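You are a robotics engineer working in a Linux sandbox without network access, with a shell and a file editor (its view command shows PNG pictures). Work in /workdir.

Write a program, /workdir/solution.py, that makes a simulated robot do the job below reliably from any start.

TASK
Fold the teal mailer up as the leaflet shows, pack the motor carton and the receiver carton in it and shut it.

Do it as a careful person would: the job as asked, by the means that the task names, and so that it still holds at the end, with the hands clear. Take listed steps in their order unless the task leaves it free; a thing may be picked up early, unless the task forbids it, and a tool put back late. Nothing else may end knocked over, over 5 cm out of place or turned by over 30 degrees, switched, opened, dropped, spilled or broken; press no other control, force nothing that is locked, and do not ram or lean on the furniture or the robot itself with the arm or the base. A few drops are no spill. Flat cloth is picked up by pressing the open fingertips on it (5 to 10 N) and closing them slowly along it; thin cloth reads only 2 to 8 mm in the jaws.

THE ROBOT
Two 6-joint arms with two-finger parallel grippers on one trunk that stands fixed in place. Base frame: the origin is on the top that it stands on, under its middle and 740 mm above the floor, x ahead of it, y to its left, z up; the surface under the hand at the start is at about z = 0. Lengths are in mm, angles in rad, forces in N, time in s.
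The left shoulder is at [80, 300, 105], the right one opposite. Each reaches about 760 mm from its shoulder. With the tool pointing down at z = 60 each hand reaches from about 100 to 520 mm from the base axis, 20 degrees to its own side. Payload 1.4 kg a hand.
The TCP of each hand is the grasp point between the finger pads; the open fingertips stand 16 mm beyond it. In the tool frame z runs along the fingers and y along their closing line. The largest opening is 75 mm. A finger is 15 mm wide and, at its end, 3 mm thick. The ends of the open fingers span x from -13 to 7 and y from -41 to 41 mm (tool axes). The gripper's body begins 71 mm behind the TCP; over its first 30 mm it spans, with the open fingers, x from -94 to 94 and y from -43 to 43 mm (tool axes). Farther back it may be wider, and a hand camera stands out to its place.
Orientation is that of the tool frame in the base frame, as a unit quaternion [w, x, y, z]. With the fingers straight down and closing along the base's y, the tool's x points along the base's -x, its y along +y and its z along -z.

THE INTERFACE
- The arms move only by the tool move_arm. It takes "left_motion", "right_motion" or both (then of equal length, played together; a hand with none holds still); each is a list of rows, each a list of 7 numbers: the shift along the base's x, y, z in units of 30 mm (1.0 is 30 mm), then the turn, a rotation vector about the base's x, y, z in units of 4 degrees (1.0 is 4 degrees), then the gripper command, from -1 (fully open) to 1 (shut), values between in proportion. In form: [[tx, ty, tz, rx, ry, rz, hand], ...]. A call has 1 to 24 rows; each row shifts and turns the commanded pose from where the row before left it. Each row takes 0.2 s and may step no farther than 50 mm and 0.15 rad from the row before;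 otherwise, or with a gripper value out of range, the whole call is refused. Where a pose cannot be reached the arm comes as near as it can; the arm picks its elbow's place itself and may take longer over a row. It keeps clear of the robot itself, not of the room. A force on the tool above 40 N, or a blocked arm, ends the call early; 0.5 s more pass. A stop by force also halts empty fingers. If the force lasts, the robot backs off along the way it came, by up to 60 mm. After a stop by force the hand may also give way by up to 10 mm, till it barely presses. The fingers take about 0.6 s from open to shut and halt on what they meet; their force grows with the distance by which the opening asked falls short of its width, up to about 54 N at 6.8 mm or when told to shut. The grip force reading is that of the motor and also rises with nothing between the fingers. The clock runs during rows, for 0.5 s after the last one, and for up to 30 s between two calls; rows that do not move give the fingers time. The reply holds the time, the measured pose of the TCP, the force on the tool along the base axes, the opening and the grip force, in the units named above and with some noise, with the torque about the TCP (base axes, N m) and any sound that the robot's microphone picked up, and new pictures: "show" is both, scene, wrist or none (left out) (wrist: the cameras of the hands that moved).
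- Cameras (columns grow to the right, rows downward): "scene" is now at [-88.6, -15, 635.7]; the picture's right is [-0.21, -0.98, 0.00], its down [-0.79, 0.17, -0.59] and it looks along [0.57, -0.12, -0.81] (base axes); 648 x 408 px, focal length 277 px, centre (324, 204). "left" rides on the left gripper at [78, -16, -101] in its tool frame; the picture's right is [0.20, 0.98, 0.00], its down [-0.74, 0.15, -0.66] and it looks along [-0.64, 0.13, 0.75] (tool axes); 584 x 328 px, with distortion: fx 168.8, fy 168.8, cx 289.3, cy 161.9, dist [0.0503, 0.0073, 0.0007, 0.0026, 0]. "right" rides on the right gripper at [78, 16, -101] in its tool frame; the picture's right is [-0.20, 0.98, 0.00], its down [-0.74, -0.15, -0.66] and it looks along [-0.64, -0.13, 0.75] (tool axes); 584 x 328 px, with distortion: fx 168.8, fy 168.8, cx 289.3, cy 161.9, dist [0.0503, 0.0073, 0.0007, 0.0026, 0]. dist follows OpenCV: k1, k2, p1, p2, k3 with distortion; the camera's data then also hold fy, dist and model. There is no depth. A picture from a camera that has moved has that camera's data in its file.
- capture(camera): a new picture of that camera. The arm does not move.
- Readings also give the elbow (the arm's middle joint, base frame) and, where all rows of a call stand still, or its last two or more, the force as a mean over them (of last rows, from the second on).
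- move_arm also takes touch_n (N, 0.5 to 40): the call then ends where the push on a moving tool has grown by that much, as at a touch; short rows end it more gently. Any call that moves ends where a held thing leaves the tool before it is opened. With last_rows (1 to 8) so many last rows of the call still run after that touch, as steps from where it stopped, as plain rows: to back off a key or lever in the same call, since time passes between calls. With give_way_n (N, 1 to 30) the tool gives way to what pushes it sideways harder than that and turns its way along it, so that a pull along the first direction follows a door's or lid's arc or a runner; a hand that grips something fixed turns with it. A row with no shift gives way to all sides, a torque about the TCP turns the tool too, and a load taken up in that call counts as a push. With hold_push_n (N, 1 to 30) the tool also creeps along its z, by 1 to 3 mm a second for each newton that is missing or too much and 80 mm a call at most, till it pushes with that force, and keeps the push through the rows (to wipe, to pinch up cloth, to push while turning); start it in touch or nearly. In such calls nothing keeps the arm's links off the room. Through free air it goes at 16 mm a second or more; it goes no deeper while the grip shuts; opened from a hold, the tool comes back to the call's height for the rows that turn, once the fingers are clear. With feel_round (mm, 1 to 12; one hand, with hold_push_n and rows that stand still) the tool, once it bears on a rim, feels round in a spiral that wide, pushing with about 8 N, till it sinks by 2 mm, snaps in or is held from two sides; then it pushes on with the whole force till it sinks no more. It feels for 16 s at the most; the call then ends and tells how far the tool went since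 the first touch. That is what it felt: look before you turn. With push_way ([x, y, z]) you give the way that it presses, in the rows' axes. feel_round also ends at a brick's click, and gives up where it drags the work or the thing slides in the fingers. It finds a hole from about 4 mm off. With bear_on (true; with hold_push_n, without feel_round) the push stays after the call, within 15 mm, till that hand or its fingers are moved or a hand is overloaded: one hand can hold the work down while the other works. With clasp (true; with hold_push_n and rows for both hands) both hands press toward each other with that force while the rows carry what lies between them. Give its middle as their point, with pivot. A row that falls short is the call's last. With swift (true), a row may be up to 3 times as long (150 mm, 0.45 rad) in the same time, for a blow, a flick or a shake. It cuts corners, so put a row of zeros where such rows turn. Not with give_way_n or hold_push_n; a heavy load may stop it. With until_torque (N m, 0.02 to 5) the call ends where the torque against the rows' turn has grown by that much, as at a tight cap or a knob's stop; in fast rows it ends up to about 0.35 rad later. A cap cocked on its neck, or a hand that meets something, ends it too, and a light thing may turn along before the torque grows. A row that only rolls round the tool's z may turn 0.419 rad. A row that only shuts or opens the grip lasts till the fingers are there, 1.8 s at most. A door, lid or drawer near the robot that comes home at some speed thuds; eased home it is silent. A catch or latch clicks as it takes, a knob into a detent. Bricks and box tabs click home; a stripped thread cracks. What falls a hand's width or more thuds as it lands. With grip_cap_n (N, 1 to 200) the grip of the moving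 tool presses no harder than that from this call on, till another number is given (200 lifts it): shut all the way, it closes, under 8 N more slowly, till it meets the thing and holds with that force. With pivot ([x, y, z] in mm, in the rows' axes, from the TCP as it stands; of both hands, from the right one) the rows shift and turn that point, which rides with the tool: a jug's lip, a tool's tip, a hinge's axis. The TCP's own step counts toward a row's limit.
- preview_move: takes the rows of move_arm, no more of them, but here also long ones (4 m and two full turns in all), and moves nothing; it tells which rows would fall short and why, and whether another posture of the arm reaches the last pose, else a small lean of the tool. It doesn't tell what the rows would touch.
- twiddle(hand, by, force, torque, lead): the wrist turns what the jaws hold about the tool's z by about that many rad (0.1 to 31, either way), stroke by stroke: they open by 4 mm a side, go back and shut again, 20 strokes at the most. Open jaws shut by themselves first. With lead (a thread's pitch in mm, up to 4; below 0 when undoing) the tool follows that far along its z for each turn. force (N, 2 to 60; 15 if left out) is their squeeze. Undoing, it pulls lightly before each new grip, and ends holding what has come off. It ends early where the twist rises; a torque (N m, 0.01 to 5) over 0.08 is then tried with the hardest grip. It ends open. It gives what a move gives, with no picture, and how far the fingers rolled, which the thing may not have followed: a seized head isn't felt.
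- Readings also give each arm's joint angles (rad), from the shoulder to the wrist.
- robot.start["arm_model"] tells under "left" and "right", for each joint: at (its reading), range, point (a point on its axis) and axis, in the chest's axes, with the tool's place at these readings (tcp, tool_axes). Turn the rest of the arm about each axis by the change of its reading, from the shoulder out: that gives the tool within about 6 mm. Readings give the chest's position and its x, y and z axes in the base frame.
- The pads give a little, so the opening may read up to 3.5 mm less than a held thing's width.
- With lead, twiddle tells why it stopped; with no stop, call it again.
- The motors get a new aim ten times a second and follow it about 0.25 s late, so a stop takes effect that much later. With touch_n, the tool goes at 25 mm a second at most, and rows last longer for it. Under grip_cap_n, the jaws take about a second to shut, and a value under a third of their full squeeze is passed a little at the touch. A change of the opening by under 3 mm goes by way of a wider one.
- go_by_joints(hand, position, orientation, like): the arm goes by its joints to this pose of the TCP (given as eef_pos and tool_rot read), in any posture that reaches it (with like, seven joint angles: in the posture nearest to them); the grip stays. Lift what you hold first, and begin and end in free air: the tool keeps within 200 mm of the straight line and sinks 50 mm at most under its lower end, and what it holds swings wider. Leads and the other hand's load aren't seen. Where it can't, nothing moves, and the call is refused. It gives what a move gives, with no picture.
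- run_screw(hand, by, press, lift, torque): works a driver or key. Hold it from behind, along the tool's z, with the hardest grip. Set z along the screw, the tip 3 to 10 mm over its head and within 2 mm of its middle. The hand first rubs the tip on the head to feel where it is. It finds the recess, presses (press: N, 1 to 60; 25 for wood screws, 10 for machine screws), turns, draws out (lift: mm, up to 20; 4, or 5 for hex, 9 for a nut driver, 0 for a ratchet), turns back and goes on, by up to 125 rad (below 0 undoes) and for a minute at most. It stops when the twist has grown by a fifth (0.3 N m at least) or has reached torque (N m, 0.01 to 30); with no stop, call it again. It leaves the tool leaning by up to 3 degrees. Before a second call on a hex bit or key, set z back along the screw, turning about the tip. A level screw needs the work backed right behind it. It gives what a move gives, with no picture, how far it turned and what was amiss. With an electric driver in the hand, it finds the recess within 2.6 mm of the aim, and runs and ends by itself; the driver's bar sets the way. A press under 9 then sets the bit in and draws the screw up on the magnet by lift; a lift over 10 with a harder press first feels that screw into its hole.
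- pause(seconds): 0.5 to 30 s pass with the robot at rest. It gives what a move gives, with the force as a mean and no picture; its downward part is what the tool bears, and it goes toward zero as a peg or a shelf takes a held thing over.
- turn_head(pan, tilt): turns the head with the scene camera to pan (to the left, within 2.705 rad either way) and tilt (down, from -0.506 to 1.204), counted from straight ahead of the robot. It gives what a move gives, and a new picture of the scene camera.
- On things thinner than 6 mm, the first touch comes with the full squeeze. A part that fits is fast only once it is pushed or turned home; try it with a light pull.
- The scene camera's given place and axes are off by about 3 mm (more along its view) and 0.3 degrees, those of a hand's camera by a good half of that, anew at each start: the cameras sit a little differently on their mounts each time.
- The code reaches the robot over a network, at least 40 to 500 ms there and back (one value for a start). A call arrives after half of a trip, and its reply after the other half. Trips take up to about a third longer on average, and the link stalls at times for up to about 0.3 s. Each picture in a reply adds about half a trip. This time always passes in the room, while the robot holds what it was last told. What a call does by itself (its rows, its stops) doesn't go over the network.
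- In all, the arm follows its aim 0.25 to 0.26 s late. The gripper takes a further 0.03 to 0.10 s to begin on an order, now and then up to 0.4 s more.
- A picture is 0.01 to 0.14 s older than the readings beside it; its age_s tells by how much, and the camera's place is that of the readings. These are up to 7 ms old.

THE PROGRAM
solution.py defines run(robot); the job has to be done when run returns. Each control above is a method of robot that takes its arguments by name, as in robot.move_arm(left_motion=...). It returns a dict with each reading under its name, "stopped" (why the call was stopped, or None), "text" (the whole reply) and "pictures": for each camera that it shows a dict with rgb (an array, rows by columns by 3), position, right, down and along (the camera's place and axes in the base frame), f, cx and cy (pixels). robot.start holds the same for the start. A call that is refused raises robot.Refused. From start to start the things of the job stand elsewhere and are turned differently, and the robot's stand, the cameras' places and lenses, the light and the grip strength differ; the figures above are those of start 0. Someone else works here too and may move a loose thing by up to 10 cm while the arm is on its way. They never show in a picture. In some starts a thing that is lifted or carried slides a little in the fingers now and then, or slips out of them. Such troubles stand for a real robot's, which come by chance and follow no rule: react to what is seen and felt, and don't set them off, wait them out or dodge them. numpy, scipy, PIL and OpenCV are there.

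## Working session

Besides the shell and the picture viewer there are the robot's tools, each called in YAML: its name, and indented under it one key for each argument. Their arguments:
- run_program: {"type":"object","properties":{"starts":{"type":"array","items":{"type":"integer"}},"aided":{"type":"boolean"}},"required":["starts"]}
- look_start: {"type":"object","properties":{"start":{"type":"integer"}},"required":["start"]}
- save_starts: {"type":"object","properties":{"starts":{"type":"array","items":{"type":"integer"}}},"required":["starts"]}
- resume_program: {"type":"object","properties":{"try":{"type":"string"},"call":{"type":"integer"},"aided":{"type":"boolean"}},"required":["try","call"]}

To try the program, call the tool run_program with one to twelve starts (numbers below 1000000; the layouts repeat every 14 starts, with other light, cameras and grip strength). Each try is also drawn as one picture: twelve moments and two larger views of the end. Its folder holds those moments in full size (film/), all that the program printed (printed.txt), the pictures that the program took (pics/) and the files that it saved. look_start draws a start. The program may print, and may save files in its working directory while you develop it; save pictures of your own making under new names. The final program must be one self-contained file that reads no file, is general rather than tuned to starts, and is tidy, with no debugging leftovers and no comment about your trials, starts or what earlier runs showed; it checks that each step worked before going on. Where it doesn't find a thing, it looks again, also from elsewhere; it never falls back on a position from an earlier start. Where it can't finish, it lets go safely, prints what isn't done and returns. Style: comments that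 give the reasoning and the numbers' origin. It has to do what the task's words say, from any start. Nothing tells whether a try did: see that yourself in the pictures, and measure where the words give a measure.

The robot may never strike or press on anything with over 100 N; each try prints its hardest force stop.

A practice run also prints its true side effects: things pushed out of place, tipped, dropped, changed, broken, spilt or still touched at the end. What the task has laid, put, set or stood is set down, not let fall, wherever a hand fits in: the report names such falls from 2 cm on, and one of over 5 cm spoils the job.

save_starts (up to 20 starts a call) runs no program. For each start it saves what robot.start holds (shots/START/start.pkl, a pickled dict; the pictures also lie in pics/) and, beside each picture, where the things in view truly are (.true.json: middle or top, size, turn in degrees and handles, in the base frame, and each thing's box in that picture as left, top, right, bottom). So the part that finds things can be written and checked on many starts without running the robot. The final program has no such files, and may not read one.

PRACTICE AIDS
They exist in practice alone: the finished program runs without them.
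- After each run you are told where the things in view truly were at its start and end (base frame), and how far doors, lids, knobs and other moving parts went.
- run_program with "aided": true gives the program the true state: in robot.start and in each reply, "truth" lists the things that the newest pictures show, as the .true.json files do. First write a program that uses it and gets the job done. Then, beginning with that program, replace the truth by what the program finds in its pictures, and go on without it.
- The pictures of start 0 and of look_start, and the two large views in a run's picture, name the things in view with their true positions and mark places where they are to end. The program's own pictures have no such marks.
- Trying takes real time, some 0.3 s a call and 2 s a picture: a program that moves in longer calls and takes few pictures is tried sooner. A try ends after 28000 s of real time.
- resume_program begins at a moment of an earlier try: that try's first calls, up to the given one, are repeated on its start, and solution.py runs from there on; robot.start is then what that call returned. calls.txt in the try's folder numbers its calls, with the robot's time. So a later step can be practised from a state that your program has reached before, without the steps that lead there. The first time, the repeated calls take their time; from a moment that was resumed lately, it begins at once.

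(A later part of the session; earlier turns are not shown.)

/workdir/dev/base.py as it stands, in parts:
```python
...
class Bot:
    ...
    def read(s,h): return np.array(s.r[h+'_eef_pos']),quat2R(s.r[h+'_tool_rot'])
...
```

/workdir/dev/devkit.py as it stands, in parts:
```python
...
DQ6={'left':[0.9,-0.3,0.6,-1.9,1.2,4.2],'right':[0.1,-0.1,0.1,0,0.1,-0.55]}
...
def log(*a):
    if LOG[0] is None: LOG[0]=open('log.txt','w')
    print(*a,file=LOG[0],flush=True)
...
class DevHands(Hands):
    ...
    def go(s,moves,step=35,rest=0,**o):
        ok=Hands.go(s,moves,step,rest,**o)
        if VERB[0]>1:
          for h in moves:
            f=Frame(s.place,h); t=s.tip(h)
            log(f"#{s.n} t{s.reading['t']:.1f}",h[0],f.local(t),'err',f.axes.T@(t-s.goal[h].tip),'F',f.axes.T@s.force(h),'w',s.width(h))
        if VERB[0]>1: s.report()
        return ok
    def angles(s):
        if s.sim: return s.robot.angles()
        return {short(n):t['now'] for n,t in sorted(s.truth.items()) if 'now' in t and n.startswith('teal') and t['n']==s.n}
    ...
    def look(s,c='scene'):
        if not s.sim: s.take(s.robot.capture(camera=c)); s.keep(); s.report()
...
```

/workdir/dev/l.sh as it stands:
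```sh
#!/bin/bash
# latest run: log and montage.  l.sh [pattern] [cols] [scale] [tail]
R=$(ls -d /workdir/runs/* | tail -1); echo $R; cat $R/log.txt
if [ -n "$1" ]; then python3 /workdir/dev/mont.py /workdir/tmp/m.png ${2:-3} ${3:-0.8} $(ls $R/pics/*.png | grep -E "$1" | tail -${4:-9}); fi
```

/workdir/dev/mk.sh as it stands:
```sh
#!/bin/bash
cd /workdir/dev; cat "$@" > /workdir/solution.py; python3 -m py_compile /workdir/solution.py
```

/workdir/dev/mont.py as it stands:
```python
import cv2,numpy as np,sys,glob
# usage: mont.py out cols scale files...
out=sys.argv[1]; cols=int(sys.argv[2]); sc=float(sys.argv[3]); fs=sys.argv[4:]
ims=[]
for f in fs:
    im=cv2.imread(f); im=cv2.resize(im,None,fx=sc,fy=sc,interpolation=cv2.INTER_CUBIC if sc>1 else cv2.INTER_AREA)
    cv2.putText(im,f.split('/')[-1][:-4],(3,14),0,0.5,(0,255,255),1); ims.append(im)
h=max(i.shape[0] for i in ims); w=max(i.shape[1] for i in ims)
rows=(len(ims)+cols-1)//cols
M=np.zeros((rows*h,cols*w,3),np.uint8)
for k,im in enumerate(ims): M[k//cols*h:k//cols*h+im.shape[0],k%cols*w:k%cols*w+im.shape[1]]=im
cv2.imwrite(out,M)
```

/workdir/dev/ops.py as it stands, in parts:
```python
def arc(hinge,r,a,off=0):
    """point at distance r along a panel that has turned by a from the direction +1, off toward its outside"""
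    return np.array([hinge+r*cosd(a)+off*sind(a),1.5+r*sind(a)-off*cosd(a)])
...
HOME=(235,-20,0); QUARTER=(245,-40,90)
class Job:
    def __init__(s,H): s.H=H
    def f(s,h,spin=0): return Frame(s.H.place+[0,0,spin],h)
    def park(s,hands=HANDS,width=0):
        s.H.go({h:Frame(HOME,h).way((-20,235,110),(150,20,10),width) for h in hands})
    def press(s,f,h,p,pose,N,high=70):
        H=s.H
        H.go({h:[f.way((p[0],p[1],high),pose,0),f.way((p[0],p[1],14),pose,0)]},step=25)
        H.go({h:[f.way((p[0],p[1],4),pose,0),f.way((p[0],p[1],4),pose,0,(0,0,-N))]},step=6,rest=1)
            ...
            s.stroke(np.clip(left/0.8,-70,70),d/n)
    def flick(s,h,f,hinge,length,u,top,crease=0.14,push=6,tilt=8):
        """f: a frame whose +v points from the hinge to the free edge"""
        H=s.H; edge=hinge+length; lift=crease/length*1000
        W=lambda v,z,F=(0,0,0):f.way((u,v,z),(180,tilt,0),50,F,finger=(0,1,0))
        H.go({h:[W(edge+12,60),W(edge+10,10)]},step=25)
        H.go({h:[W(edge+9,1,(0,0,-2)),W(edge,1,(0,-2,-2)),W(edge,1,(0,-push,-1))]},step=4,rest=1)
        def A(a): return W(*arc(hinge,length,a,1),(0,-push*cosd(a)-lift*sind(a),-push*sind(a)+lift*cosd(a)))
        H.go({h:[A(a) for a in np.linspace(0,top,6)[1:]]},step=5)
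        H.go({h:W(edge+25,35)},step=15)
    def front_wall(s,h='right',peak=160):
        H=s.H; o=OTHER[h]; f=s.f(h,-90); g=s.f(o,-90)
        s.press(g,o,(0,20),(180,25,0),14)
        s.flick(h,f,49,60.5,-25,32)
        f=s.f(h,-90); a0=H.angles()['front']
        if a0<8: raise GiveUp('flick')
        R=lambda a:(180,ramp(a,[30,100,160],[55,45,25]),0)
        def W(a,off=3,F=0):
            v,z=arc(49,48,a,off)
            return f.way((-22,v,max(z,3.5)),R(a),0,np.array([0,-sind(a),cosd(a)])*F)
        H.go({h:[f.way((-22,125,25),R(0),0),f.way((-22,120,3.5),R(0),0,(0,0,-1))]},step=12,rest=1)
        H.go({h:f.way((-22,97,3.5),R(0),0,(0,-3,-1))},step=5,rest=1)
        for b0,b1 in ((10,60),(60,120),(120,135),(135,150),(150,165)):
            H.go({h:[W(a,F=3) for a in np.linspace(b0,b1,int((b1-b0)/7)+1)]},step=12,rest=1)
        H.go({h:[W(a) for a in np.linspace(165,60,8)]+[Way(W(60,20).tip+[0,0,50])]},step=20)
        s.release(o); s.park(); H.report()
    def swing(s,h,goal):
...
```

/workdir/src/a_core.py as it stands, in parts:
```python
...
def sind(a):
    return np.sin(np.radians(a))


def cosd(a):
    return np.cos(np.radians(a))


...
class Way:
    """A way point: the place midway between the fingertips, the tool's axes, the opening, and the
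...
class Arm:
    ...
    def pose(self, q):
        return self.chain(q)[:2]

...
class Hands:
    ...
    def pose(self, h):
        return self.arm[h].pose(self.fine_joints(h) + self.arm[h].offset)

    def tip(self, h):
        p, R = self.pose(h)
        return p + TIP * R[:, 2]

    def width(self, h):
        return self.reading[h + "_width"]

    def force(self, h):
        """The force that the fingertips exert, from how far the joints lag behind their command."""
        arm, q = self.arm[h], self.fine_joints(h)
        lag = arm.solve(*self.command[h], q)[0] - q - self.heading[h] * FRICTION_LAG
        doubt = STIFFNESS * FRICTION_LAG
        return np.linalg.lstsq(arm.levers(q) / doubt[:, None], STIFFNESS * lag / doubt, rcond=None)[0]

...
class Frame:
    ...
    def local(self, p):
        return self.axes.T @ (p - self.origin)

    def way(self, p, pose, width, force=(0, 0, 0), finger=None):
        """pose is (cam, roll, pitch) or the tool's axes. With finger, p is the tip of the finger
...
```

resume_program:
  try: "026_start6"
  call: 19
  aided: true

```text
start 6: the program ran to its end; ended at 146 s after 50 calls; force stops 0; side effects: spares box is still touched; picture: runs/027_start6/film.png
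truly, at the start (base frame, mm): teal mailer middle [261.0, -83.0, 2.0], turned 99.0 degrees; motor carton middle [277.0, -357.0, 10.0], turned -53.0 degrees; teal mailer inside top [257.0, -84.0, 3.0], turned 99.0 degrees; receiver carton middle [250.0, 218.0, 9.0], turned -4.0 degrees; teal mailer left inner wall middle [288.0, -262.0, 2.0], turned to -0.0 degrees (shut 90.0, open 0.0); teal mailer left front ear middle [353.0, -171.0, 2.0], turned to -0.0 degrees (shut 90.0, open 0.0); teal mailer left wall top middle [283.0, -229.0, 2.0], turned to -0.0 degrees (shut 90.0, open 0.0); teal mailer left outer wall middle [278.0, -196.0, 2.0], turned to -0.0 degrees (shut 90.0, open 0.0); teal mailer left back ear middle [199.0, -195.0, 2.0], turned to 0.0 degrees (shut 90.0, open 0.0); teal mailer front wall middle [339.0, -71.0, 2.0], turned to 0.0 degrees (shut 90.0, open 0.0); teal mailer right inner wall middle [233.0, 96.0, 2.0], turned to -0.0 degrees (shut 90.0, open 0.0); teal mailer right front ear middle [322.0, 29.0, 2.0], turned to -0.0 degrees (shut 90.0, open 0.0); teal mailer right wall top middle [238.0, 63.0, 2.0], turned to -0.0 degrees (shut 90.0, open 0.0); teal mailer left lid wing middle [120.0, -200.0, 2.0], turned to 0.0 degrees (shut 90.0, open 0.0); teal mailer back wall middle [182.0, -95.0, 2.0], turned to -0.0 degrees (shut 90.0, open 0.0); teal mailer right outer wall middle [243.0, 30.0, 2.0], turned to -0.0 degrees (shut 90.0, open 0.0)
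truly, at the end (base frame, mm): teal mailer middle [243.0, -39.0, 2.0], turned 2.0 degrees; motor carton middle [277.0, -357.0, 10.0], turned -53.0 degrees; teal mailer inside top [243.0, -35.0, 3.0], turned 2.0 degrees; receiver carton middle [271.0, 246.0, 9.0], turned -3.0 degrees; teal mailer back wall middle [240.0, 40.0, 2.0], turned to 0.1 degrees (shut 90.0, open 0.0); teal mailer front wall middle [246.0, -118.0, 2.0], turned to 0.9 degrees (shut 90.0, open 0.0); teal mailer left front ear middle [145.0, -121.0, 2.0], turned to 0.3 degrees (shut 90.0, open 0.0); teal mailer left back ear middle [139.0, 35.0, 2.0], turned to 0.4 degrees (shut 90.0, open 0.0); teal mailer left outer wall middle [129.0, -43.0, 2.0], turned to 0.2 degrees (shut 90.0, open 0.0); teal mailer right back ear middle [342.0, 42.0, 2.0], turned to 0.4 degrees (shut 90.0, open 0.0); teal mailer right outer wall middle [357.0, -35.0, 2.0], turned to 0.1 degrees (shut 90.0, open 0.0); teal mailer lid middle [238.0, 118.0, 2.0], turned to -0.0 degrees (shut 90.0, open 0.0); teal mailer right front ear middle [347.0, -114.0, 2.0], turned to 0.1 degrees (shut 90.0, open 0.0); teal mailer left wall top middle [95.0, -44.0, 2.0], turned to 0.1 degrees (shut 90.0, open 0.0); teal mailer left lid wing middle [144.0, 115.0, 2.0], turned to 0.3 degrees (shut 90.0, open 0.0); teal mailer right wall top middle [391.0, -34.0, 2.0], turned to 0.1 degrees (shut 90.0, open 0.0)
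truly, parts that move: teal mailer left inner wall turns from 90 (shut) to 0 (open) degrees: -0 at the start, -0 to -0 on the way, 0 at the end; teal mailer left front ear turns from 90 (shut) to 0 (open) degrees: -0 at the start, -0 to 0.3 on the way, 0.3 at the end; teal mailer left wall top turns from 90 (shut) to 0 (open) degrees: -0 at the start, -0 to 0.1 on the way, 0.1 at the end; teal mailer left outer wall turns from 90 (shut) to 0 (open) degrees: -0 at the start, -0 to 0.2 on the way, 0.2 at the end; teal mailer left back ear turns from 90 (shut) to 0 (open) degrees: 0 at the start, 0 to 0.4 on the way, 0.4 at the end; teal mailer front wall turns from 90 (shut) to 0 (open) degrees: 0 at the start, 0 to 8.5 on the way, 0.9 at the end; teal mailer right inner wall turns from 90 (shut) to 0 (open) degrees: -0 at the start, -0 to 0.1 on the way, 0.1 at the end; teal mailer right front ear turns from 90 (shut) to 0 (open) degrees: -0 at the start, -0 to 0.1 on the way, 0.1 at the end
```

```bash
cd /workdir/dev; ./l.sh
```

```text
/workdir/runs/027_start6
(8, 4, 6, 0) [108.1   0.3] F[-5.3 -1.7] a=-0.0 | [107.8   4.2] F[-5.3  3.6] a=3.2 | [107.7   8.1] F[-4.8  4.9] a=6.6 [243. -41.  92.]
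(0, 4, 6, 0) [110.7   0.2] F[-6.2 -3.5] a=0.2 | [110.4   4.7] F[-6.3  1.7] a=4.1 | [109.9   8.3] F[-6.   2.9] a=7.4 [243. -41.  92.]
(-8, 4, 6, 0) [111.1   0.7] F[-6.  -4.2] a=0.3 | [110.8   3.9] F[-6.  2.] a=2.8 | [110.4   8.8] F[-6.  2.] a=7.5 [243. -41.  92.]
(18, 4, 6, 0) [107.6   1.3] F[-5.1 -1.6] a=-0.0 | [107.3   5.7] F[-5.2  2.6] a=3.5 | [90.7 21.5] F[-2.3 -0.1] a=0.6 [243. -40.  92.]
(8, 4, 10, 0) [106.9   0.6] F[-8.7 -1.4] a=0.5 | [106.6   4.8] F[-8.7  4.1] a=3.9 | [106.2   9.7] F[-8.4  4.5] a=8.5 [243. -40.  92.]
(0, 4, 10, 0) [110.1   0.1] F[-10.   -3.3] a=-0.0 | [109.6   4.5] F[-9.9  2.2] a=3.5 | [109.1   8.8] F[-9.7  2.9] a=7.4 [243. -40.  92.]
(0, 2, 3, 0) [114.2   0.1] F[-3.9 -1.3] a=0.3 | [111.3   4.3] F[-3.4  1.9] a=3.5 | [110.7   8.4] F[-3.3  2.9] a=7.1 [243. -40.  92.]
(8, 4, 6, 15) [118.6   0.7] F[-8.3 -7.8] a=0.1 | [106.9   4.9] F[-5.6  1.8] a=1.6 | [83.7 18.8] F[-1.3  2.9] a=0.7 [243. -39.  92.]
(8, 4, 6, -15) [112.3   2.3] F[-6.9 -6. ] a=0.7 | [108.1   5.3] F[-5.7  1.4] a=2.5 | [108.1   8.2] F[-5.3  2.6] a=5.1 [243. -39.  92.]
(30, 5, 6, 0) [108.7   0.9] F[-3.7 -0.8] a=0.2 | [107.9   5. ] F[-3.3  5.8] a=2.0 | [91.5 21.6] F[1.5 3.6] a=0.9 [243. -39.  92.]
```

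```bash
cd /workdir/dev; python3 - <<'EOF'
s=open('ops.py').read()
i=s.index('    def flick'); j=s.index('    def front_wall')
s=s[:i]+'''    def flick(s,h,f,hinge,length,u,top,crease=0.14,push=6):
        """f: a frame whose +v points from the hinge to the free edge"""
        H=s.H; edge=hinge+length; lift=crease/length*1000
        W=lambda v,z,F=(0,0,0):f.way((u,v+1,z),(180,0,0),0,F)
        H.go({h:[W(edge+14,60),W(edge+12,8)]},step=25)
        H.go({h:[W(edge+10,0,(0,0,-4)),W(edge,0,(0,-2,-4)),W(edge,0,(0,-push,-4))]},step=4,rest=1)
        def A(a): return W(*arc(hinge,length,a,1.5),(0,-push*cosd(a)-lift*sind(a),-push*sind(a)+lift*cosd(a)))
        H.go({h:[W(edge,0,(0,-push,0)),W(edge,1,(0,-push,.4*lift)),W(edge,3,(0,-push,.7*lift))]+[A(a) for a in np.linspace(0,top,6)[2:]]},step=3)
        H.go({h:W(edge+25,35)},step=15)
'''+s[j:]
s=s.replace("s.flick(h,f,49,60.5,-25,32)","s.flick(h,f,49,60.5,-25,28)").replace("        s.press(g,o,(0,20),(180,25,0),14)\n        s.flick","        if not s.held: s.press(g,o,(0,20),(180,25,0),14)\n        s.flick").replace("def __init__(s,H): s.H=H","def __init__(s,H): s.H=H; s.held=False")
s=s.replace("        for b0,b1 in ((10,60),(60,120),(120,135),(135,150),(150,165)):\n            H.go({h:[W(a,F=3) for a in np.linspace(b0,b1,int((b1-b0)/7)+1)]},step=12,rest=1)","        for b0,b1 in ((10,60),(60,90),(90,120),(120,135),(135,150),(150,165)):\n            H.go({h:[W(a,F=3) for a in np.linspace(b0,b1,int((b1-b0)/7)+1)]},step=12,rest=1)\n        H.look()")
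open('ops.py','w').write(s)
EOF
cat > m1.py <<'EOF'
def run(robot):
    H=DevHands(robot,DQ6,('026_start6',19)); J=Job(H); J.held=True
    try:
        J.front_wall(); H.look(); J.swing('left',HOME); J.park(); H.look()
    except GiveUp as e: log('GIVEUP',e)
EOF
./mk.sh ../src/a_core.py devkit.py ops.py m1.py
```

```text
(no output)
```

resume_program:
  try: "026_start6"
  call: 19
  aided: true

```text
start 6: the program ran to its end; ended at 55 s after 4 calls; force stops 0; side effects: spares box is still touched; picture: runs/028_start6/film.png
truly, at the start (base frame, mm): teal mailer middle [261.0, -83.0, 2.0], turned 99.0 degrees; motor carton middle [277.0, -357.0, 10.0], turned -53.0 degrees; teal mailer inside top [257.0, -84.0, 3.0], turned 99.0 degrees; receiver carton middle [250.0, 218.0, 9.0], turned -4.0 degrees; teal mailer left inner wall middle [288.0, -262.0, 2.0], turned to -0.0 degrees (shut 90.0, open 0.0); teal mailer left front ear middle [353.0, -171.0, 2.0], turned to -0.0 degrees (shut 90.0, open 0.0); teal mailer left wall top middle [283.0, -229.0, 2.0], turned to -0.0 degrees (shut 90.0, open 0.0); teal mailer left outer wall middle [278.0, -196.0, 2.0], turned to -0.0 degrees (shut 90.0, open 0.0); teal mailer left back ear middle [199.0, -195.0, 2.0], turned to 0.0 degrees (shut 90.0, open 0.0); teal mailer front wall middle [339.0, -71.0, 2.0], turned to 0.0 degrees (shut 90.0, open 0.0); teal mailer right inner wall middle [233.0, 96.0, 2.0], turned to -0.0 degrees (shut 90.0, open 0.0); teal mailer right front ear middle [322.0, 29.0, 2.0], turned to -0.0 degrees (shut 90.0, open 0.0); teal mailer right wall top middle [238.0, 63.0, 2.0], turned to -0.0 degrees (shut 90.0, open 0.0); teal mailer left lid wing middle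 [120.0, -200.0, 2.0], turned to 0.0 degrees (shut 90.0, open 0.0); teal mailer back wall middle [182.0, -95.0, 2.0], turned to -0.0 degrees (shut 90.0, open 0.0); teal mailer right outer wall middle [243.0, 30.0, 2.0], turned to -0.0 degrees (shut 90.0, open 0.0)
truly, at the end (base frame, mm): teal mailer middle [243.0, -41.0, 2.0], turned 2.0 degrees; motor carton middle [277.0, -357.0, 10.0], turned -53.0 degrees; teal mailer inside top [243.0, -37.0, 3.0], turned 2.0 degrees; receiver carton middle [271.0, 244.0, 9.0], turned -5.0 degrees; teal mailer back wall middle [240.0, 39.0, 2.0], turned to 0.0 degrees (shut 90.0, open 0.0); teal mailer front wall middle [246.0, -120.0, 2.0], turned to 0.0 degrees (shut 90.0, open 0.0); teal mailer left front ear middle [145.0, -122.0, 2.0], turned to 0.3 degrees (shut 90.0, open 0.0); teal mailer left back ear middle [139.0, 34.0, 2.0], turned to 0.4 degrees (shut 90.0, open 0.0); teal mailer left outer wall middle [129.0, -45.0, 2.0], turned to 0.0 degrees (shut 90.0, open 0.0); teal mailer right back ear middle [341.0, 41.0, 2.0], turned to 0.5 degrees (shut 90.0, open 0.0); teal mailer right outer wall middle [357.0, -37.0, 2.0], turned to 0.1 degrees (shut 90.0, open 0.0); teal mailer lid middle [238.0, 117.0, 2.0], turned to -0.0 degrees (shut 90.0, open 0.0); teal mailer right front ear middle [347.0, -115.0, 2.0], turned to 0.1 degrees (shut 90.0, open 0.0); teal mailer left wall top middle [95.0, -46.0, 2.0], turned to 0.1 degrees (shut 90.0, open 0.0); teal mailer left lid wing middle [143.0, 113.0, 2.0], turned to 0.3 degrees (shut 90.0, open 0.0); teal mailer right wall top middle [391.0, -36.0, 2.0], turned to 0.2 degrees (shut 90.0, open 0.0)
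truly, parts that move: teal mailer left inner wall turns from 90 (shut) to 0 (open) degrees: -0 at the start, -0 to -0 on the way, -0 at the end; teal mailer left front ear turns from 90 (shut) to 0 (open) degrees: -0 at the start, -0 to 0.3 on the way, 0.3 at the end; teal mailer left wall top turns from 90 (shut) to 0 (open) degrees: -0 at the start, -0 to 0.1 on the way, 0.1 at the end; teal mailer left outer wall turns from 90 (shut) to 0 (open) degrees: -0 at the start, -0 to -0 on the way, 0 at the end; teal mailer left back ear turns from 90 (shut) to 0 (open) degrees: 0 at the start, 0 to 0.4 on the way, 0.4 at the end; teal mailer front wall turns from 90 (shut) to 0 (open) degrees: 0 at the start, 0 to 0 on the way, 0 at the end; teal mailer right inner wall turns from 90 (shut) to 0 (open) degrees: -0 at the start, -0 to -0 on the way, -0 at the end; teal mailer right front ear turns from 90 (shut) to 0 (open) degrees: -0 at the start, -0 to 0.1 on the way, 0.1 at the end
```

```bash
cd /workdir/dev; ./l.sh scene 3 0.8 3
```

```text
/workdir/runs/028_start6
#20 t47.0 r [-121.4  -27.3    6.3] err [ 1.1 -2.3 -1.7] F [-0.6  0.4  3. ] w 0.0
     [243. -41.  92.] tilt 0  
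#21 t49.6 r [-110.7  -26.4    0.1] err [-0.2 -1.4  0.1] F [ 5.9  0.2 -2.9] w 0.0
#22 t53.0 r [-77.1 -13.6  31.3] err [27.  11.4  2.7] F [ 1.3 -0.2  1.2] w 0.0
#23 t54.6 r [-135.3  -26.9   32.7] err [ 0.2 -1.9 -2.3] F [-0.5  0.5  2.7] w 0.0
GIVEUP flick
ls: cannot access '/workdir/runs/028_start6/pics/*.png': No such file or directory
Traceback (most recent call last):
  File "/workdir/dev/mont.py", line 8, in <module>
    h=max(i.shape[0] for i in ims); w=max(i.shape[1] for i in ims)
ValueError: max() iterable argument is empty
```

```bash
cd /workdir/dev; cat > m1.py <<'EOF'
def run(robot):
    H=DevHands(robot,DQ6,('026_start6',19)); J=Job(H); h='right'; VERB[0]=0; edge=109.5
    for tilt,w,push,step,tops in ((0,0,6,3,[4,8]),(0,0,6,3,[8]),(0,0,6,1.5,[8]),(3,50,6,3,[8]),(3,50,6,3,[8]),(0,0,6,3,[8]),(3,50,7,2,[4,8,12,16,20,24,28])):
        f=J.f(h,-90)
        W=lambda v,z,F=(0,0,0):f.way((-25,v,z),(180,tilt,0),w,F,finger=(0,1,0))
        def st():
            p=f.local(H.tip(h)-H.goal[h].R[:,1]*w/2*np.sign(H.goal[h].R[:,1]@f.axes@[0,-1,0])); return f"{p} F{(f.axes.T@H.force(h))[1:]} a={H.angles().get('front')}"
        H.go({h:[W(edge+14,30),W(edge+12,8)]},step=25)
        H.go({h:[W(edge+10,0,(0,0,-4)),W(edge,0,(0,-2,-4)),W(edge,0,(0,-push,-4))]},step=4,rest=1); log((tilt,w,push,step),st())
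        lift=2.3
        def A(a): return W(*arc(49,60.5,a,1.5),(0,-push*cosd(a)-lift*sind(a),-push*sind(a)+lift*cosd(a)))
        pre=[W(edge,0,(0,-push,0)),W(edge,1,(0,-push,.4*lift)),W(edge,3,(0,-push,.7*lift))]
        for a in tops:
            H.go({h:pre+[A(a)]},step=step); pre=[]; log('   ',a,st())
        H.go({h:[W(edge+14,12+a/2),W(edge+14,40)]},step=15); log('    rest',H.angles()['front'])
EOF
./mk.sh ../src/a_core.py devkit.py ops.py m1.py
```

```text
(no output)
```

resume_program:
  try: "026_start6"
  call: 19
  aided: true

```text
start 6: the program ran to its end; ended at 112 s after 35 calls; force stops 0; side effects: spares box is still touched; picture: runs/029_start6/film.png
truly, at the start (base frame, mm): teal mailer middle [261.0, -83.0, 2.0], turned 99.0 degrees; motor carton middle [277.0, -357.0, 10.0], turned -53.0 degrees; teal mailer inside top [257.0, -84.0, 3.0], turned 99.0 degrees; receiver carton middle [250.0, 218.0, 9.0], turned -4.0 degrees; teal mailer left inner wall middle [288.0, -262.0, 2.0], turned to -0.0 degrees (shut 90.0, open 0.0); teal mailer left front ear middle [353.0, -171.0, 2.0], turned to -0.0 degrees (shut 90.0, open 0.0); teal mailer left wall top middle [283.0, -229.0, 2.0], turned to -0.0 degrees (shut 90.0, open 0.0); teal mailer left outer wall middle [278.0, -196.0, 2.0], turned to -0.0 degrees (shut 90.0, open 0.0); teal mailer left back ear middle [199.0, -195.0, 2.0], turned to 0.0 degrees (shut 90.0, open 0.0); teal mailer front wall middle [339.0, -71.0, 2.0], turned to 0.0 degrees (shut 90.0, open 0.0); teal mailer right inner wall middle [233.0, 96.0, 2.0], turned to -0.0 degrees (shut 90.0, open 0.0); teal mailer right front ear middle [322.0, 29.0, 2.0], turned to -0.0 degrees (shut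 90.0, open 0.0); teal mailer right wall top middle [238.0, 63.0, 2.0], turned to -0.0 degrees (shut 90.0, open 0.0); teal mailer left lid wing middle [120.0, -200.0, 2.0], turned to 0.0 degrees (shut 90.0, open 0.0); teal mailer back wall middle [182.0, -95.0, 2.0], turned to -0.0 degrees (shut 90.0, open 0.0); teal mailer right outer wall middle [243.0, 30.0, 2.0], turned to -0.0 degrees (shut 90.0, open 0.0)
truly, at the end (base frame, mm): teal mailer middle [243.0, -40.0, 2.0], turned 2.0 degrees; motor carton middle [277.0, -357.0, 10.0], turned -53.0 degrees; teal mailer inside top [243.0, -36.0, 3.0], turned 2.0 degrees; receiver carton middle [272.0, 245.0, 9.0], turned -4.0 degrees; teal mailer back wall middle [240.0, 40.0, 2.0], turned to 0.0 degrees (shut 90.0, open 0.0); teal mailer front wall middle [246.0, -119.0, 2.0], turned to -0.0 degrees (shut 90.0, open 0.0); teal mailer left front ear middle [144.0, -121.0, 2.0], turned to 0.3 degrees (shut 90.0, open 0.0); teal mailer left back ear middle [139.0, 35.0, 2.0], turned to 0.4 degrees (shut 90.0, open 0.0); teal mailer left outer wall middle [129.0, -44.0, 2.0], turned to 0.0 degrees (shut 90.0, open 0.0); teal mailer right back ear middle [342.0, 42.0, 2.0], turned to 0.4 degrees (shut 90.0, open 0.0); teal mailer right outer wall middle [357.0, -36.0, 2.0], turned to 0.1 degrees (shut 90.0, open 0.0); teal mailer lid middle [238.0, 118.0, 2.0], turned to -0.0 degrees (shut 90.0, open 0.0); teal mailer right front ear middle [347.0, -114.0, 2.0], turned to 0.1 degrees (shut 90.0, open 0.0); teal mailer left wall top middle [95.0, -45.0, 2.0], turned to 0.1 degrees (shut 90.0, open 0.0); teal mailer left lid wing middle [144.0, 114.0, 2.0], turned to 0.3 degrees (shut 90.0, open 0.0); teal mailer right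 wall top middle [391.0, -35.0, 2.0], turned to 0.1 degrees (shut 90.0, open 0.0)
truly, parts that move: teal mailer left inner wall turns from 90 (shut) to 0 (open) degrees: -0 at the start, -0 to -0 on the way, -0 at the end; teal mailer left front ear turns from 90 (shut) to 0 (open) degrees: -0 at the start, -0 to 0.3 on the way, 0.3 at the end; teal mailer left wall top turns from 90 (shut) to 0 (open) degrees: -0 at the start, -0 to 0.1 on the way, 0.1 at the end; teal mailer left outer wall turns from 90 (shut) to 0 (open) degrees: -0 at the start, -0 to -0 on the way, 0 at the end; teal mailer left back ear turns from 90 (shut) to 0 (open) degrees: 0 at the start, 0 to 0.4 on the way, 0.4 at the end; teal mailer front wall turns from 90 (shut) to 0 (open) degrees: 0 at the start, 0 to 9.1 on the way, -0 at the end; teal mailer right inner wall turns from 90 (shut) to 0 (open) degrees: -0 at the start, -0 to -0 on the way, -0 at the end; teal mailer right front ear turns from 90 (shut) to 0 (open) degrees: -0 at the start, -0 to 0.1 on the way, 0.1 at the end
```

```bash
cd /workdir/dev; ./l.sh
```

```text
/workdir/runs/029_start6
(0, 0, 6, 3) [-25.6 110.8   0.1] F[-6.2 -3.4] a=-0.0
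    4 [-25.5 110.4   5.3] F[-6.5  1.9] a=4.5
    8 [-25.7 110.1   7. ] F[-6.4  3.7] a=6.0
    rest 0.7
(0, 0, 6, 3) [-26.2 111.2   0.2] F[-6.2 -3.2] a=0.7
    8 [-25.9 110.1   7.7] F[-6.3  2.9] a=7.4
    rest 0.2
(0, 0, 6, 1.5) [-25.9 110.6   0.2] F[-6.2 -4.3] a=0.2
    8 [-25.9 109.9   7.9] F[-6.2  2.3] a=7.0
    rest 0.6
(3, 50, 6, 3) [-23.3 107.2   1. ] F[-5.8 -3.4] a=-0.0
    8 [-23.2 107.    7.6] F[-5.6  3.3] a=5.9
    rest 0.6
(3, 50, 6, 3) [-24.4 108.6   1.2] F[-6.1 -4.9] a=-0.0
    8 [-24.4 107.7   9.5] F[-6.1  1.1] a=7.3
    rest 0.1
(0, 0, 6, 3) [-25.9 111.    0.1] F[-6.3 -3.7] a=0.1
    8 [-26.  110.2   9.2] F[-6.5  1.8] a=8.0
    rest -0.0
(3, 50, 7, 2) [-24.  107.4   0.7] F[-6.6 -2.9] a=-0.0
    4 [-24.2 107.1   4.7] F[-6.6  3. ] a=3.1
    8 [-24.1 106.9   7.3] F[-6.6  3.5] a=5.4
    12 [-23.9 106.5  11.2] F[-6.8  2.9] a=9.1
    16 [-15.2  74.9  24. ] F[-1.1  2.6] a=-0.0
    20 [-13.   70.9  27.5] F[-0.4  2.3] a=-0.0
    24 [-11.8  67.9  31.3] F[-0.   2.4] a=-0.0
    28 [-10.6  66.5  34.4] F[-0.3  1.4] a=-0.0
    rest -0.0
```

```bash
cd /workdir/dev; cat > m1.py <<'EOF'
def run(robot):
    H=DevHands(robot,DQ6,('026_start6',19)); J=Job(H); h='right'; VERB[0]=0; edge=109.5
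    for tilt,w,push,down,t1 in ((0,0,4,15,0),(4,50,4,15,4),(10,50,4,15,10),(10,50,4,15,45),(20,50,4,15,45),(45,50,4,15,45),(4,50,4,25,4),(10,50,4,25,45)):
        f=J.f(h,-90)
        W=lambda v,z,F=(0,0,0),t=tilt:f.way((-25,v,z),(180,t,0),w,F,finger=(0,1,0))
        def st():
            p=f.local(H.tip(h)-H.goal[h].R[:,1]*w/2*np.sign(H.goal[h].R[:,1]@f.axes@[0,-1,0])); a=H.angles().get('front'); return f"{p[1:]} F{(f.axes.T@H.force(h))[1:]} a={a} rel {p[2]-60.5*sind(a):.1f} r {np.hypot(p[1]-49,p[2]):.1f}"
        H.go({h:[W(edge+14,30),W(edge+12,8)]},step=25)
        H.go({h:[W(edge+10,0,(0,0,-2)),W(edge,0,(0,-2,-2)),W(edge,0,(0,-push-1,-2))]},step=4,rest=1); log((tilt,w,push,down,t1),st())
        H.go({h:[W(edge,0,(0,-push,-down))]},step=4,rest=1); log('    press',st())
        lift=1.8
        def A(a,t): return W(*arc(49,60.5,a,1.5),(0,-push*cosd(a)-lift*sind(a),-push*sind(a)+lift*cosd(a)),t)
        H.go({h:[W(edge,0,(0,-push,0)),W(edge,1,(0,-push,.4*lift)),A(4,tilt)]},step=3); log('    4',st())
        H.go({h:[A(8,t1)]},step=10 if t1!=tilt else 3); log('    8',st())
        H.go({h:[W(edge,2,(0,-2,0),t1),W(edge,1,(0,0,0),t1),W(edge+14,1,(0,0,0),t1),W(edge+14,30)]},step=5 if t1==tilt else 10); log('    rest',H.angles()['front'])
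EOF
./mk.sh ../src/a_core.py devkit.py ops.py m1.py
```

```text
(no output)
```

resume_program:
  try: "026_start6"
  call: 19
  aided: true

```text
start 6: the program ran to its end; ended at 156 s after 48 calls; force stops 0; side effects: spares box is still touched; picture: runs/030_start6/film.png
truly, at the start (base frame, mm): teal mailer middle [261.0, -83.0, 2.0], turned 99.0 degrees; motor carton middle [277.0, -357.0, 10.0], turned -53.0 degrees; teal mailer inside top [257.0, -84.0, 3.0], turned 99.0 degrees; receiver carton middle [250.0, 218.0, 9.0], turned -4.0 degrees; teal mailer left inner wall middle [288.0, -262.0, 2.0], turned to -0.0 degrees (shut 90.0, open 0.0); teal mailer left front ear middle [353.0, -171.0, 2.0], turned to -0.0 degrees (shut 90.0, open 0.0); teal mailer left wall top middle [283.0, -229.0, 2.0], turned to -0.0 degrees (shut 90.0, open 0.0); teal mailer left outer wall middle [278.0, -196.0, 2.0], turned to -0.0 degrees (shut 90.0, open 0.0); teal mailer left back ear middle [199.0, -195.0, 2.0], turned to 0.0 degrees (shut 90.0, open 0.0); teal mailer front wall middle [339.0, -71.0, 2.0], turned to 0.0 degrees (shut 90.0, open 0.0); teal mailer right inner wall middle [233.0, 96.0, 2.0], turned to -0.0 degrees (shut 90.0, open 0.0); teal mailer right front ear middle [322.0, 29.0, 2.0], turned to -0.0 degrees (shut 90.0, open 0.0); teal mailer right wall top middle [238.0, 63.0, 2.0], turned to -0.0 degrees (shut 90.0, open 0.0); teal mailer left lid wing middle [120.0, -200.0, 2.0], turned to 0.0 degrees (shut 90.0, open 0.0); teal mailer back wall middle [182.0, -95.0, 2.0], turned to -0.0 degrees (shut 90.0, open 0.0); teal mailer right outer wall middle [243.0, 30.0, 2.0], turned to -0.0 degrees (shut 90.0,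 open 0.0)
truly, at the end (base frame, mm): teal mailer middle [243.0, -41.0, 2.0], turned 2.0 degrees; motor carton middle [277.0, -357.0, 10.0], turned -53.0 degrees; teal mailer inside top [243.0, -37.0, 3.0], turned 2.0 degrees; receiver carton middle [271.0, 244.0, 9.0], turned -5.0 degrees; teal mailer back wall middle [240.0, 39.0, 2.0], turned to 0.0 degrees (shut 90.0, open 0.0); teal mailer front wall middle [246.0, -120.0, 2.0], turned to 0.7 degrees (shut 90.0, open 0.0); teal mailer left front ear middle [145.0, -122.0, 2.0], turned to 0.3 degrees (shut 90.0, open 0.0); teal mailer left back ear middle [139.0, 34.0, 2.0], turned to 0.3 degrees (shut 90.0, open 0.0); teal mailer left outer wall middle [129.0, -45.0, 2.0], turned to 0.0 degrees (shut 90.0, open 0.0); teal mailer right back ear middle [341.0, 41.0, 2.0], turned to 0.4 degrees (shut 90.0, open 0.0); teal mailer right outer wall middle [357.0, -37.0, 2.0], turned to 0.1 degrees (shut 90.0, open 0.0); teal mailer lid middle [237.0, 117.0, 2.0], turned to -0.0 degrees (shut 90.0, open 0.0); teal mailer right front ear middle [347.0, -115.0, 2.0], turned to 0.1 degrees (shut 90.0, open 0.0); teal mailer left wall top middle [95.0, -46.0, 2.0], turned to 0.1 degrees (shut 90.0, open 0.0); teal mailer left lid wing middle [143.0, 113.0, 2.0], turned to 0.3 degrees (shut 90.0, open 0.0); teal mailer right wall top middle [391.0, -35.0, 2.0], turned to 0.1 degrees (shut 90.0, open 0.0)
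truly, parts that move: teal mailer left inner wall turns from 90 (shut) to 0 (open) degrees: -0 at the start, -0 to -0 on the way, -0 at the end; teal mailer left front ear turns from 90 (shut) to 0 (open) degrees: -0 at the start, -0 to 0.3 on the way, 0.3 at the end; teal mailer left wall top turns from 90 (shut) to 0 (open) degrees: -0 at the start, -0 to 0.1 on the way, 0.1 at the end; teal mailer left outer wall turns from 90 (shut) to 0 (open) degrees: -0 at the start, -0 to -0 on the way, 0 at the end; teal mailer left back ear turns from 90 (shut) to 0 (open) degrees: 0 at the start, 0 to 0.4 on the way, 0.3 at the end; teal mailer front wall turns from 90 (shut) to 0 (open) degrees: 0 at the start, 0 to 7.7 on the way, 0.7 at the end; teal mailer right inner wall turns from 90 (shut) to 0 (open) degrees: -0 at the start, -0 to -0 on the way, -0 at the end; teal mailer right front ear turns from 90 (shut) to 0 (open) degrees: -0 at the start, -0 to 0.1 on the way, 0.1 at the end
```

```bash
cd /workdir/dev; ./l.sh
```

```text
/workdir/runs/030_start6
(0, 0, 4, 15, 0) [111.    0.2] F[-5.5 -1.6] a=-0.0 rel 0.2 r 62.0
    press [111.5  -0.5] F[ -4.4 -14. ] a=-0.0 rel -0.5 r 62.5
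    4 [111.3   3.9] F[-4.6  2.3] a=3.1 rel 0.6 r 62.4
    8 [110.9   6.7] F[-4.5  3.2] a=5.8 rel 0.6 r 62.2
    rest 1.1
(4, 50, 4, 15, 4) [107.9   0.8] F[-4.6 -1.4] a=-0.0 rel 0.8 r 58.9
    press [109.3  -0.5] F[ -3.8 -13.2] a=-0.0 rel -0.5 r 60.3
    4 [108.3   6.1] F[-4.   1.7] a=4.9 rel 1.0 r 59.6
    8 [108.2   7.4] F[-3.6  3.4] a=6.1 rel 1.0 r 59.6
    rest -0.0
(10, 50, 4, 15, 10) [108.1   0.8] F[-4.5 -0.7] a=-0.0 rel 0.8 r 59.1
    press [109.7  -0.3] F[ -3.7 -13.2] a=-0.0 rel -0.3 r 60.7
    4 [108.2   5. ] F[-3.7  2.7] a=3.8 rel 1.0 r 59.4
    8 [94.9 15.8] F[-2.1 -1. ] a=0.6 rel 15.2 r 48.5
    rest -0.0
(10, 50, 4, 15, 45) [107.9   1. ] F[-4.5 -0.9] a=-0.0 rel 1.0 r 58.9
    press [109.7   0.1] F[ -3.8 -13.3] a=-0.0 rel 0.1 r 60.7
    4 [108.4   5.7] F[-4.   1.1] a=4.1 rel 1.4 r 59.7
    8 [100.8  19.3] F[-2.6 -1.7] a=0.7 rel 18.6 r 55.3
    rest -0.0
(20, 50, 4, 15, 45) [108.    1.1] F[-4.1  0.2] a=-0.0 rel 1.1 r 59.0
    press [110.2  -0.3] F[ -3.4 -12.4] a=-0.0 rel -0.3 r 61.2
    4 [108.    4.6] F[-3.1  3.8] a=3.0 rel 1.4 r 59.2
    8 [99.5 18.5] F[0.3 0.1] a=1.1 rel 17.3 r 53.7
    rest -0.0
(45, 50, 4, 15, 45) [108.5   2.4] F[-4.8 -2. ] a=-0.0 rel 2.4 r 59.6
    press [111.1  -0.8] F[ -4.5 -14.8] a=-0.0 rel -0.8 r 62.1
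    4 [108.    7.8] F[-4.   1.1] a=5.1 rel 2.4 r 59.5
    8 [104.2  13.8] F[-1.7  1.3] a=0.2 rel 13.6 r 56.9
    rest -0.0
(4, 50, 4, 25, 4) [108.    0.8] F[-4.9 -3.1] a=-0.0 rel 0.8 r 59.0
    press [110.4  -1.1] F[ -4.  -23.8] a=-0.0 rel -1.1 r 61.4
    4 [108.6   4.1] F[-3.8  1.6] a=2.8 rel 1.2 r 59.7
    8 [108.1   7.3] F[-3.7  2.2] a=5.9 rel 1.1 r 59.5
    rest 1.0
(10, 50, 4, 25, 45) [107.9   0.7] F[-4.7 -1.4] a=1.0 rel -0.3 r 58.9
    press [110.6  -1.6] F[ -3.4 -21.8] a=0.9 rel -2.5 r 61.6
    4 [108.1   5.8] F[-3.8  2.1] a=5.4 rel 0.1 r 59.4
    8 [108.    9.4] F[-4.4  0.2] a=7.7 rel 1.3 r 59.7
    rest 0.7
```

```bash
cd /workdir/dev; cat > m1.py <<'EOF'
def run(robot):
    H=DevHands(robot,DQ6,('026_start6',19)); J=Job(H); h='right'; VERB[0]=0; edge=109.5
    g=H.goal['left']; H.go({'left':Way(force=(0,0,-24))})
    for tilt,w,push,follow in ((0,0,4,0),(0,0,7,0),(-8,0,7,0.5),(3,50,12,0),(0,0,12,0)):
        f=J.f(h,-90)
        W=lambda v,z,F=(0,0,0),t=tilt:f.way((-20,v,z),(180,t,0),w,F,finger=(0,1,0))
        def st():
            y=H.pose(h)[1][:,1]; p=f.local(H.tip(h)+y*H.width(h)/2*np.sign(y@f.axes@[0,1,0])); a=H.angles().get('front'); return f"{p[1:]} F{(f.axes.T@H.force(h))[1:]} a={a} rel {p[2]-60.5*sind(a):.1f} r {np.hypot(p[1]-49,p[2]):.1f} {H.place} tilt {H.truth['teal mailer']['tilt']}"
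        H.go({h:[W(edge+14,30),W(edge+12,8)]},step=25)
        H.go({h:[W(edge+10,0,(0,0,-4)),W(edge,0,(0,-2,-4)),W(edge,0,(0,-push,-4))]},step=4,rest=1); log((tilt,w,push,follow),st())
        lift=2.3
        def A(a): return W(*arc(49,60.5,a,1.5),(0,-push*cosd(a)-lift*sind(a),-push*sind(a)+lift*cosd(a)),tilt-follow*a)
        pre=[W(edge,0,(0,-push,0)),W(edge,1,(0,-push,.4*lift)),W(edge,3,(0,-push,.7*lift))]
        for a in (6,9,11,13,15,17,20,24,28):
            H.go({h:pre+[A(a)]},step=2); pre=[]; log('   ',a,st())
            if H.angles()['front']<2: break
        H.go({h:[W(edge+14,12+a/2),W(edge+14,40)]},step=15); log('    rest',H.angles()['front'])
        if H.angles()['front']>4: break
EOF
./mk.sh ../src/a_core.py devkit.py ops.py m1.py
```

```text
(no output)
```

resume_program:
  try: "026_start6"
  call: 19
  aided: true

```text
start 6: the program ran to its end; ended at 133 s after 52 calls; force stops 0; side effects: spares box is still touched; picture: runs/031_start6/film.png
truly, at the start (base frame, mm): teal mailer middle [261.0, -83.0, 2.0], turned 99.0 degrees; motor carton middle [277.0, -357.0, 10.0], turned -53.0 degrees; teal mailer inside top [257.0, -84.0, 3.0], turned 99.0 degrees; receiver carton middle [250.0, 218.0, 9.0], turned -4.0 degrees; teal mailer left inner wall middle [288.0, -262.0, 2.0], turned to -0.0 degrees (shut 90.0, open 0.0); teal mailer left front ear middle [353.0, -171.0, 2.0], turned to -0.0 degrees (shut 90.0, open 0.0); teal mailer left wall top middle [283.0, -229.0, 2.0], turned to -0.0 degrees (shut 90.0, open 0.0); teal mailer left outer wall middle [278.0, -196.0, 2.0], turned to -0.0 degrees (shut 90.0, open 0.0); teal mailer left back ear middle [199.0, -195.0, 2.0], turned to 0.0 degrees (shut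 90.0, open 0.0); teal mailer front wall middle [339.0, -71.0, 2.0], turned to 0.0 degrees (shut 90.0, open 0.0); teal mailer right inner wall middle [233.0, 96.0, 2.0], turned to -0.0 degrees (shut 90.0, open 0.0); teal mailer right front ear middle [322.0, 29.0, 2.0], turned to -0.0 degrees (shut 90.0, open 0.0); teal mailer right wall top middle [238.0, 63.0, 2.0], turned to -0.0 degrees (shut 90.0, open 0.0); teal mailer left lid wing middle [120.0, -200.0, 2.0], turned to 0.0 degrees (shut 90.0, open 0.0); teal mailer back wall middle [182.0, -95.0, 2.0], turned to -0.0 degrees (shut 90.0, open 0.0); teal mailer right outer wall middle [243.0, 30.0, 2.0], turned to -0.0 degrees (shut 90.0, open 0.0)
truly, at the end (base frame, mm): teal mailer middle [243.0, -38.0, 2.0], turned 2.0 degrees; motor carton middle [277.0, -357.0, 10.0], turned -53.0 degrees; teal mailer inside top [243.0, -34.0, 3.0], turned 2.0 degrees; receiver carton middle [272.0, 246.0, 9.0], turned -3.0 degrees; teal mailer back wall middle [241.0, 42.0, 2.0], turned to 0.0 degrees (shut 90.0, open 0.0); teal mailer front wall middle [245.0, -117.0, 5.0], turned to 6.8 degrees (shut 90.0, open 0.0); teal mailer left front ear middle [144.0, -119.0, 5.0], turned to 0.3 degrees (shut 90.0, open 0.0); teal mailer left back ear middle [140.0, 37.0, 2.0], turned to 0.4 degrees (shut 90.0, open 0.0); teal mailer left outer wall middle [129.0, -42.0, 2.0], turned to 0.0 degrees (shut 90.0, open 0.0); teal mailer right back ear middle [342.0, 43.0, 2.0], turned to 0.4 degrees (shut 90.0, open 0.0); teal mailer right outer wall middle [357.0, -35.0, 2.0], turned to 0.1 degrees (shut 90.0, open 0.0); teal mailer lid middle [238.0, 119.0, 2.0], turned to -0.0 degrees (shut 90.0, open 0.0); teal mailer right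 front ear middle [347.0, -113.0, 5.0], turned to 0.1 degrees (shut 90.0, open 0.0); teal mailer left wall top middle [95.0, -43.0, 2.0], turned to 0.1 degrees (shut 90.0, open 0.0); teal mailer left lid wing middle [144.0, 116.0, 2.0], turned to 0.3 degrees (shut 90.0, open 0.0); teal mailer right wall top middle [391.0, -34.0, 2.0], turned to 0.1 degrees (shut 90.0, open 0.0)
truly, parts that move: teal mailer left inner wall turns from 90 (shut) to 0 (open) degrees: -0 at the start, -0 to -0 on the way, -0 at the end; teal mailer left front ear turns from 90 (shut) to 0 (open) degrees: -0 at the start, -0 to 0.3 on the way, 0.3 at the end; teal mailer left wall top turns from 90 (shut) to 0 (open) degrees: -0 at the start, -0 to 0.1 on the way, 0.1 at the end; teal mailer left outer wall turns from 90 (shut) to 0 (open) degrees: -0 at the start, -0 to -0 on the way, 0 at the end; teal mailer left back ear turns from 90 (shut) to 0 (open) degrees: 0 at the start, 0 to 0.4 on the way, 0.4 at the end; teal mailer front wall turns from 90 (shut) to 0 (open) degrees: 0 at the start, 0 to 24.7 on the way, 6.8 at the end; teal mailer right inner wall turns from 90 (shut) to 0 (open) degrees: -0 at the start, -0 to -0 on the way, -0 at the end; teal mailer right front ear turns from 90 (shut) to 0 (open) degrees: -0 at the start, -0 to 0.1 on the way, 0.1 at the end
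```

```bash
cd /workdir/dev; ./l.sh
```

```text
/workdir/runs/031_start6
(0, 0, 4, 0) [112.8   0.1] F[-4.6 -3.5] a=0.0 rel 0.1 r 63.8 [243. -41.  92.] tilt 0
    6 [111.    7.2] F[-4.6  1.5] a=6.2 rel 0.6 r 62.4 [243. -41.  92.] tilt 0
    9 [110.6   8.6] F[-4.5  2.7] a=7.7 rel 0.5 r 62.2 [243. -41.  92.] tilt 0
    11 [110.3  10.5] F[-4.6  2.7] a=9.2 rel 0.8 r 62.2 [243. -41.  92.] tilt 0
    13 [92.9 18.4] F[-1.8  0.6] a=-0.0 rel 18.4 r 47.6 [243. -41.  92.] tilt 0
    rest -0.0
(0, 0, 7, 0) [110.6   0.3] F[-7.3 -3.8] a=-0.0 rel 0.3 r 61.6 [243. -41.  92.] tilt 0
    6 [110.    6.7] F[-7.3  1.7] a=5.7 rel 0.7 r 61.4 [243. -41.  92.] tilt 0
    9 [109.6   9.1] F[-7.2  2. ] a=7.9 rel 0.8 r 61.3 [243. -41.  92.] tilt 0
    11 [109.2  11.4] F[-7.4  1.6] a=10.0 rel 0.9 r 61.3 [243. -41.  92.] tilt 0
    13 [108.9  12.3] F[-7.3  2.1] a=11.0 rel 0.7 r 61.2 [243. -41.  92.] tilt 0
    15 [108.3  13.6] F[-7.2  2.6] a=12.3 rel 0.7 r 60.9 [243. -41.  92.] tilt 0
    17 [108.4  14.8] F[-7.3  2.7] a=13.6 rel 0.5 r 61.2 [243. -41.  92.] tilt 0
    20 [107.6  17.7] F[-7.4  2.1] a=15.9 rel 1.1 r 61.2 [243. -41.  92.] tilt 0
    24 [75.1 31.3] F[-2.3 -1.8] a=0.6 rel 30.7 r 40.8 [243. -41.  92.] tilt 0
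    rest 0.6
(-8, 0, 7, 0.5) [110.8   0.6] F[-7.3 -4.5] a=0.6 rel -0.0 r 61.8 [243. -41.  92.] tilt 0
    6 [110.4   8.1] F[-7.3 -0. ] a=7.5 rel 0.2 r 61.9 [243. -41.  92.] tilt 0
    9 [109.9  11.3] F[-7.3 -0.3] a=10.2 rel 0.6 r 61.9 [243. -41.  92.] tilt 0
    11 [109.9  11.9] F[-7.4  0.4] a=10.7 rel 0.7 r 62.0 [243. -40.  92.] tilt 0
    13 [109.6  13.4] F[-7.5  0.7] a=12.1 rel 0.7 r 62.0 [243. -40.  92.] tilt 0
  TEXT ['the right forearm leant on something, up to 7 N']
    15 [108.2  14.9] F[-7.2  1.8] a=13.4 rel 0.8 r 61.0 [243. -40.  92.] tilt 0
  TEXT ['the right forearm leant on something, up to 11 N']
    17 [99.9 14.7] F[-4.7  2. ] a=1.1 rel 13.6 r 53.0 [243. -40.  92.] tilt 0
  TEXT ['the right forearm leant on something, up to 12 N']
    rest 1.1
(3, 50, 12, 0) [106.2   0.7] F[-11.6  -3.5] a=0.1 rel 0.6 r 57.2 [243. -39.  92.] tilt 0
    6 [105.4   6.1] F[-11.3   2.2] a=4.6 rel 1.2 r 56.8 [243. -39.  92.] tilt 0
    9 [105.4   8.5] F[-11.3   1.6] a=6.7 rel 1.5 r 57.0 [243. -39.  92.] tilt 0
    11 [105.1   9.8] F[-11.2   1.9] a=8.0 rel 1.4 r 57.0 [243. -39.  92.] tilt 0
    13 [104.8  11.2] F[-11.2   1.8] a=9.3 rel 1.4 r 56.9 [243. -39.  92.] tilt 0
    15 [104.5  13.2] F[-11.3   1.6] a=11.2 rel 1.5 r 57.0 [243. -39.  92.] tilt 0
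    17 [104.2  14.6] F[-11.1   1.4] a=12.7 rel 1.3 r 57.1 [243. -39.  92.] tilt 0
    20 [104.   15.3] F[-10.9   1.9] a=13.2 rel 1.5 r 57.1 [243. -39.  92.] tilt 0
    24 [103.1  18.1] F[-10.7   1.7] a=16.0 rel 1.4 r 57.0 [243. -39.  92.] tilt 0
    28 [49.4 32.2] F[-1.6  1.7] a=1.7 rel 30.4 r 32.2 [243. -39.  92.] tilt 0
    rest 1.7
(0, 0, 12, 0) [109.3   0.4] F[-12.1  -5.3] a=1.7 rel -1.4 r 60.3 [243. -39.  92.] tilt 0
    6 [108.4   6.7] F[-12.3   0.7] a=7.1 rel -0.8 r 59.7 [243. -39.  92.] tilt 0
    9 [108.    8.7] F[-12.1   1. ] a=9.2 rel -1.0 r 59.6 [243. -39.  92.] tilt 0
    11 [107.7   9.8] F[-12.1   1.5] a=10.1 rel -0.8 r 59.5 [243. -39.  92.] tilt 0
    13 [107.3  12. ] F[-12.1   0.8] a=12.2 rel -0.8 r 59.5 [243. -38.  92.] tilt 0
    15 [107.2  12.5] F[-12.    1.4] a=12.7 rel -0.8 r 59.5 [243. -38.  92.] tilt 0
    17 [106.8  13.6] F[-11.9   1.6] a=14.0 rel -1.1 r 59.4 [243. -38.  92.] tilt 0
    20 [105.6  18.1] F[-11.9   0.2] a=18.3 rel -0.9 r 59.4 [243. -38.  92.] tilt 0
    24 [104.7  20.7] F[-11.8   0.1] a=20.8 rel -0.8 r 59.4 [243. -38.  92.] tilt 0
    28 [103.3  24.6] F[-11.7  -0.3] a=24.7 rel -0.7 r 59.6 [243. -38.  92.] tilt 0
    rest 6.8
```

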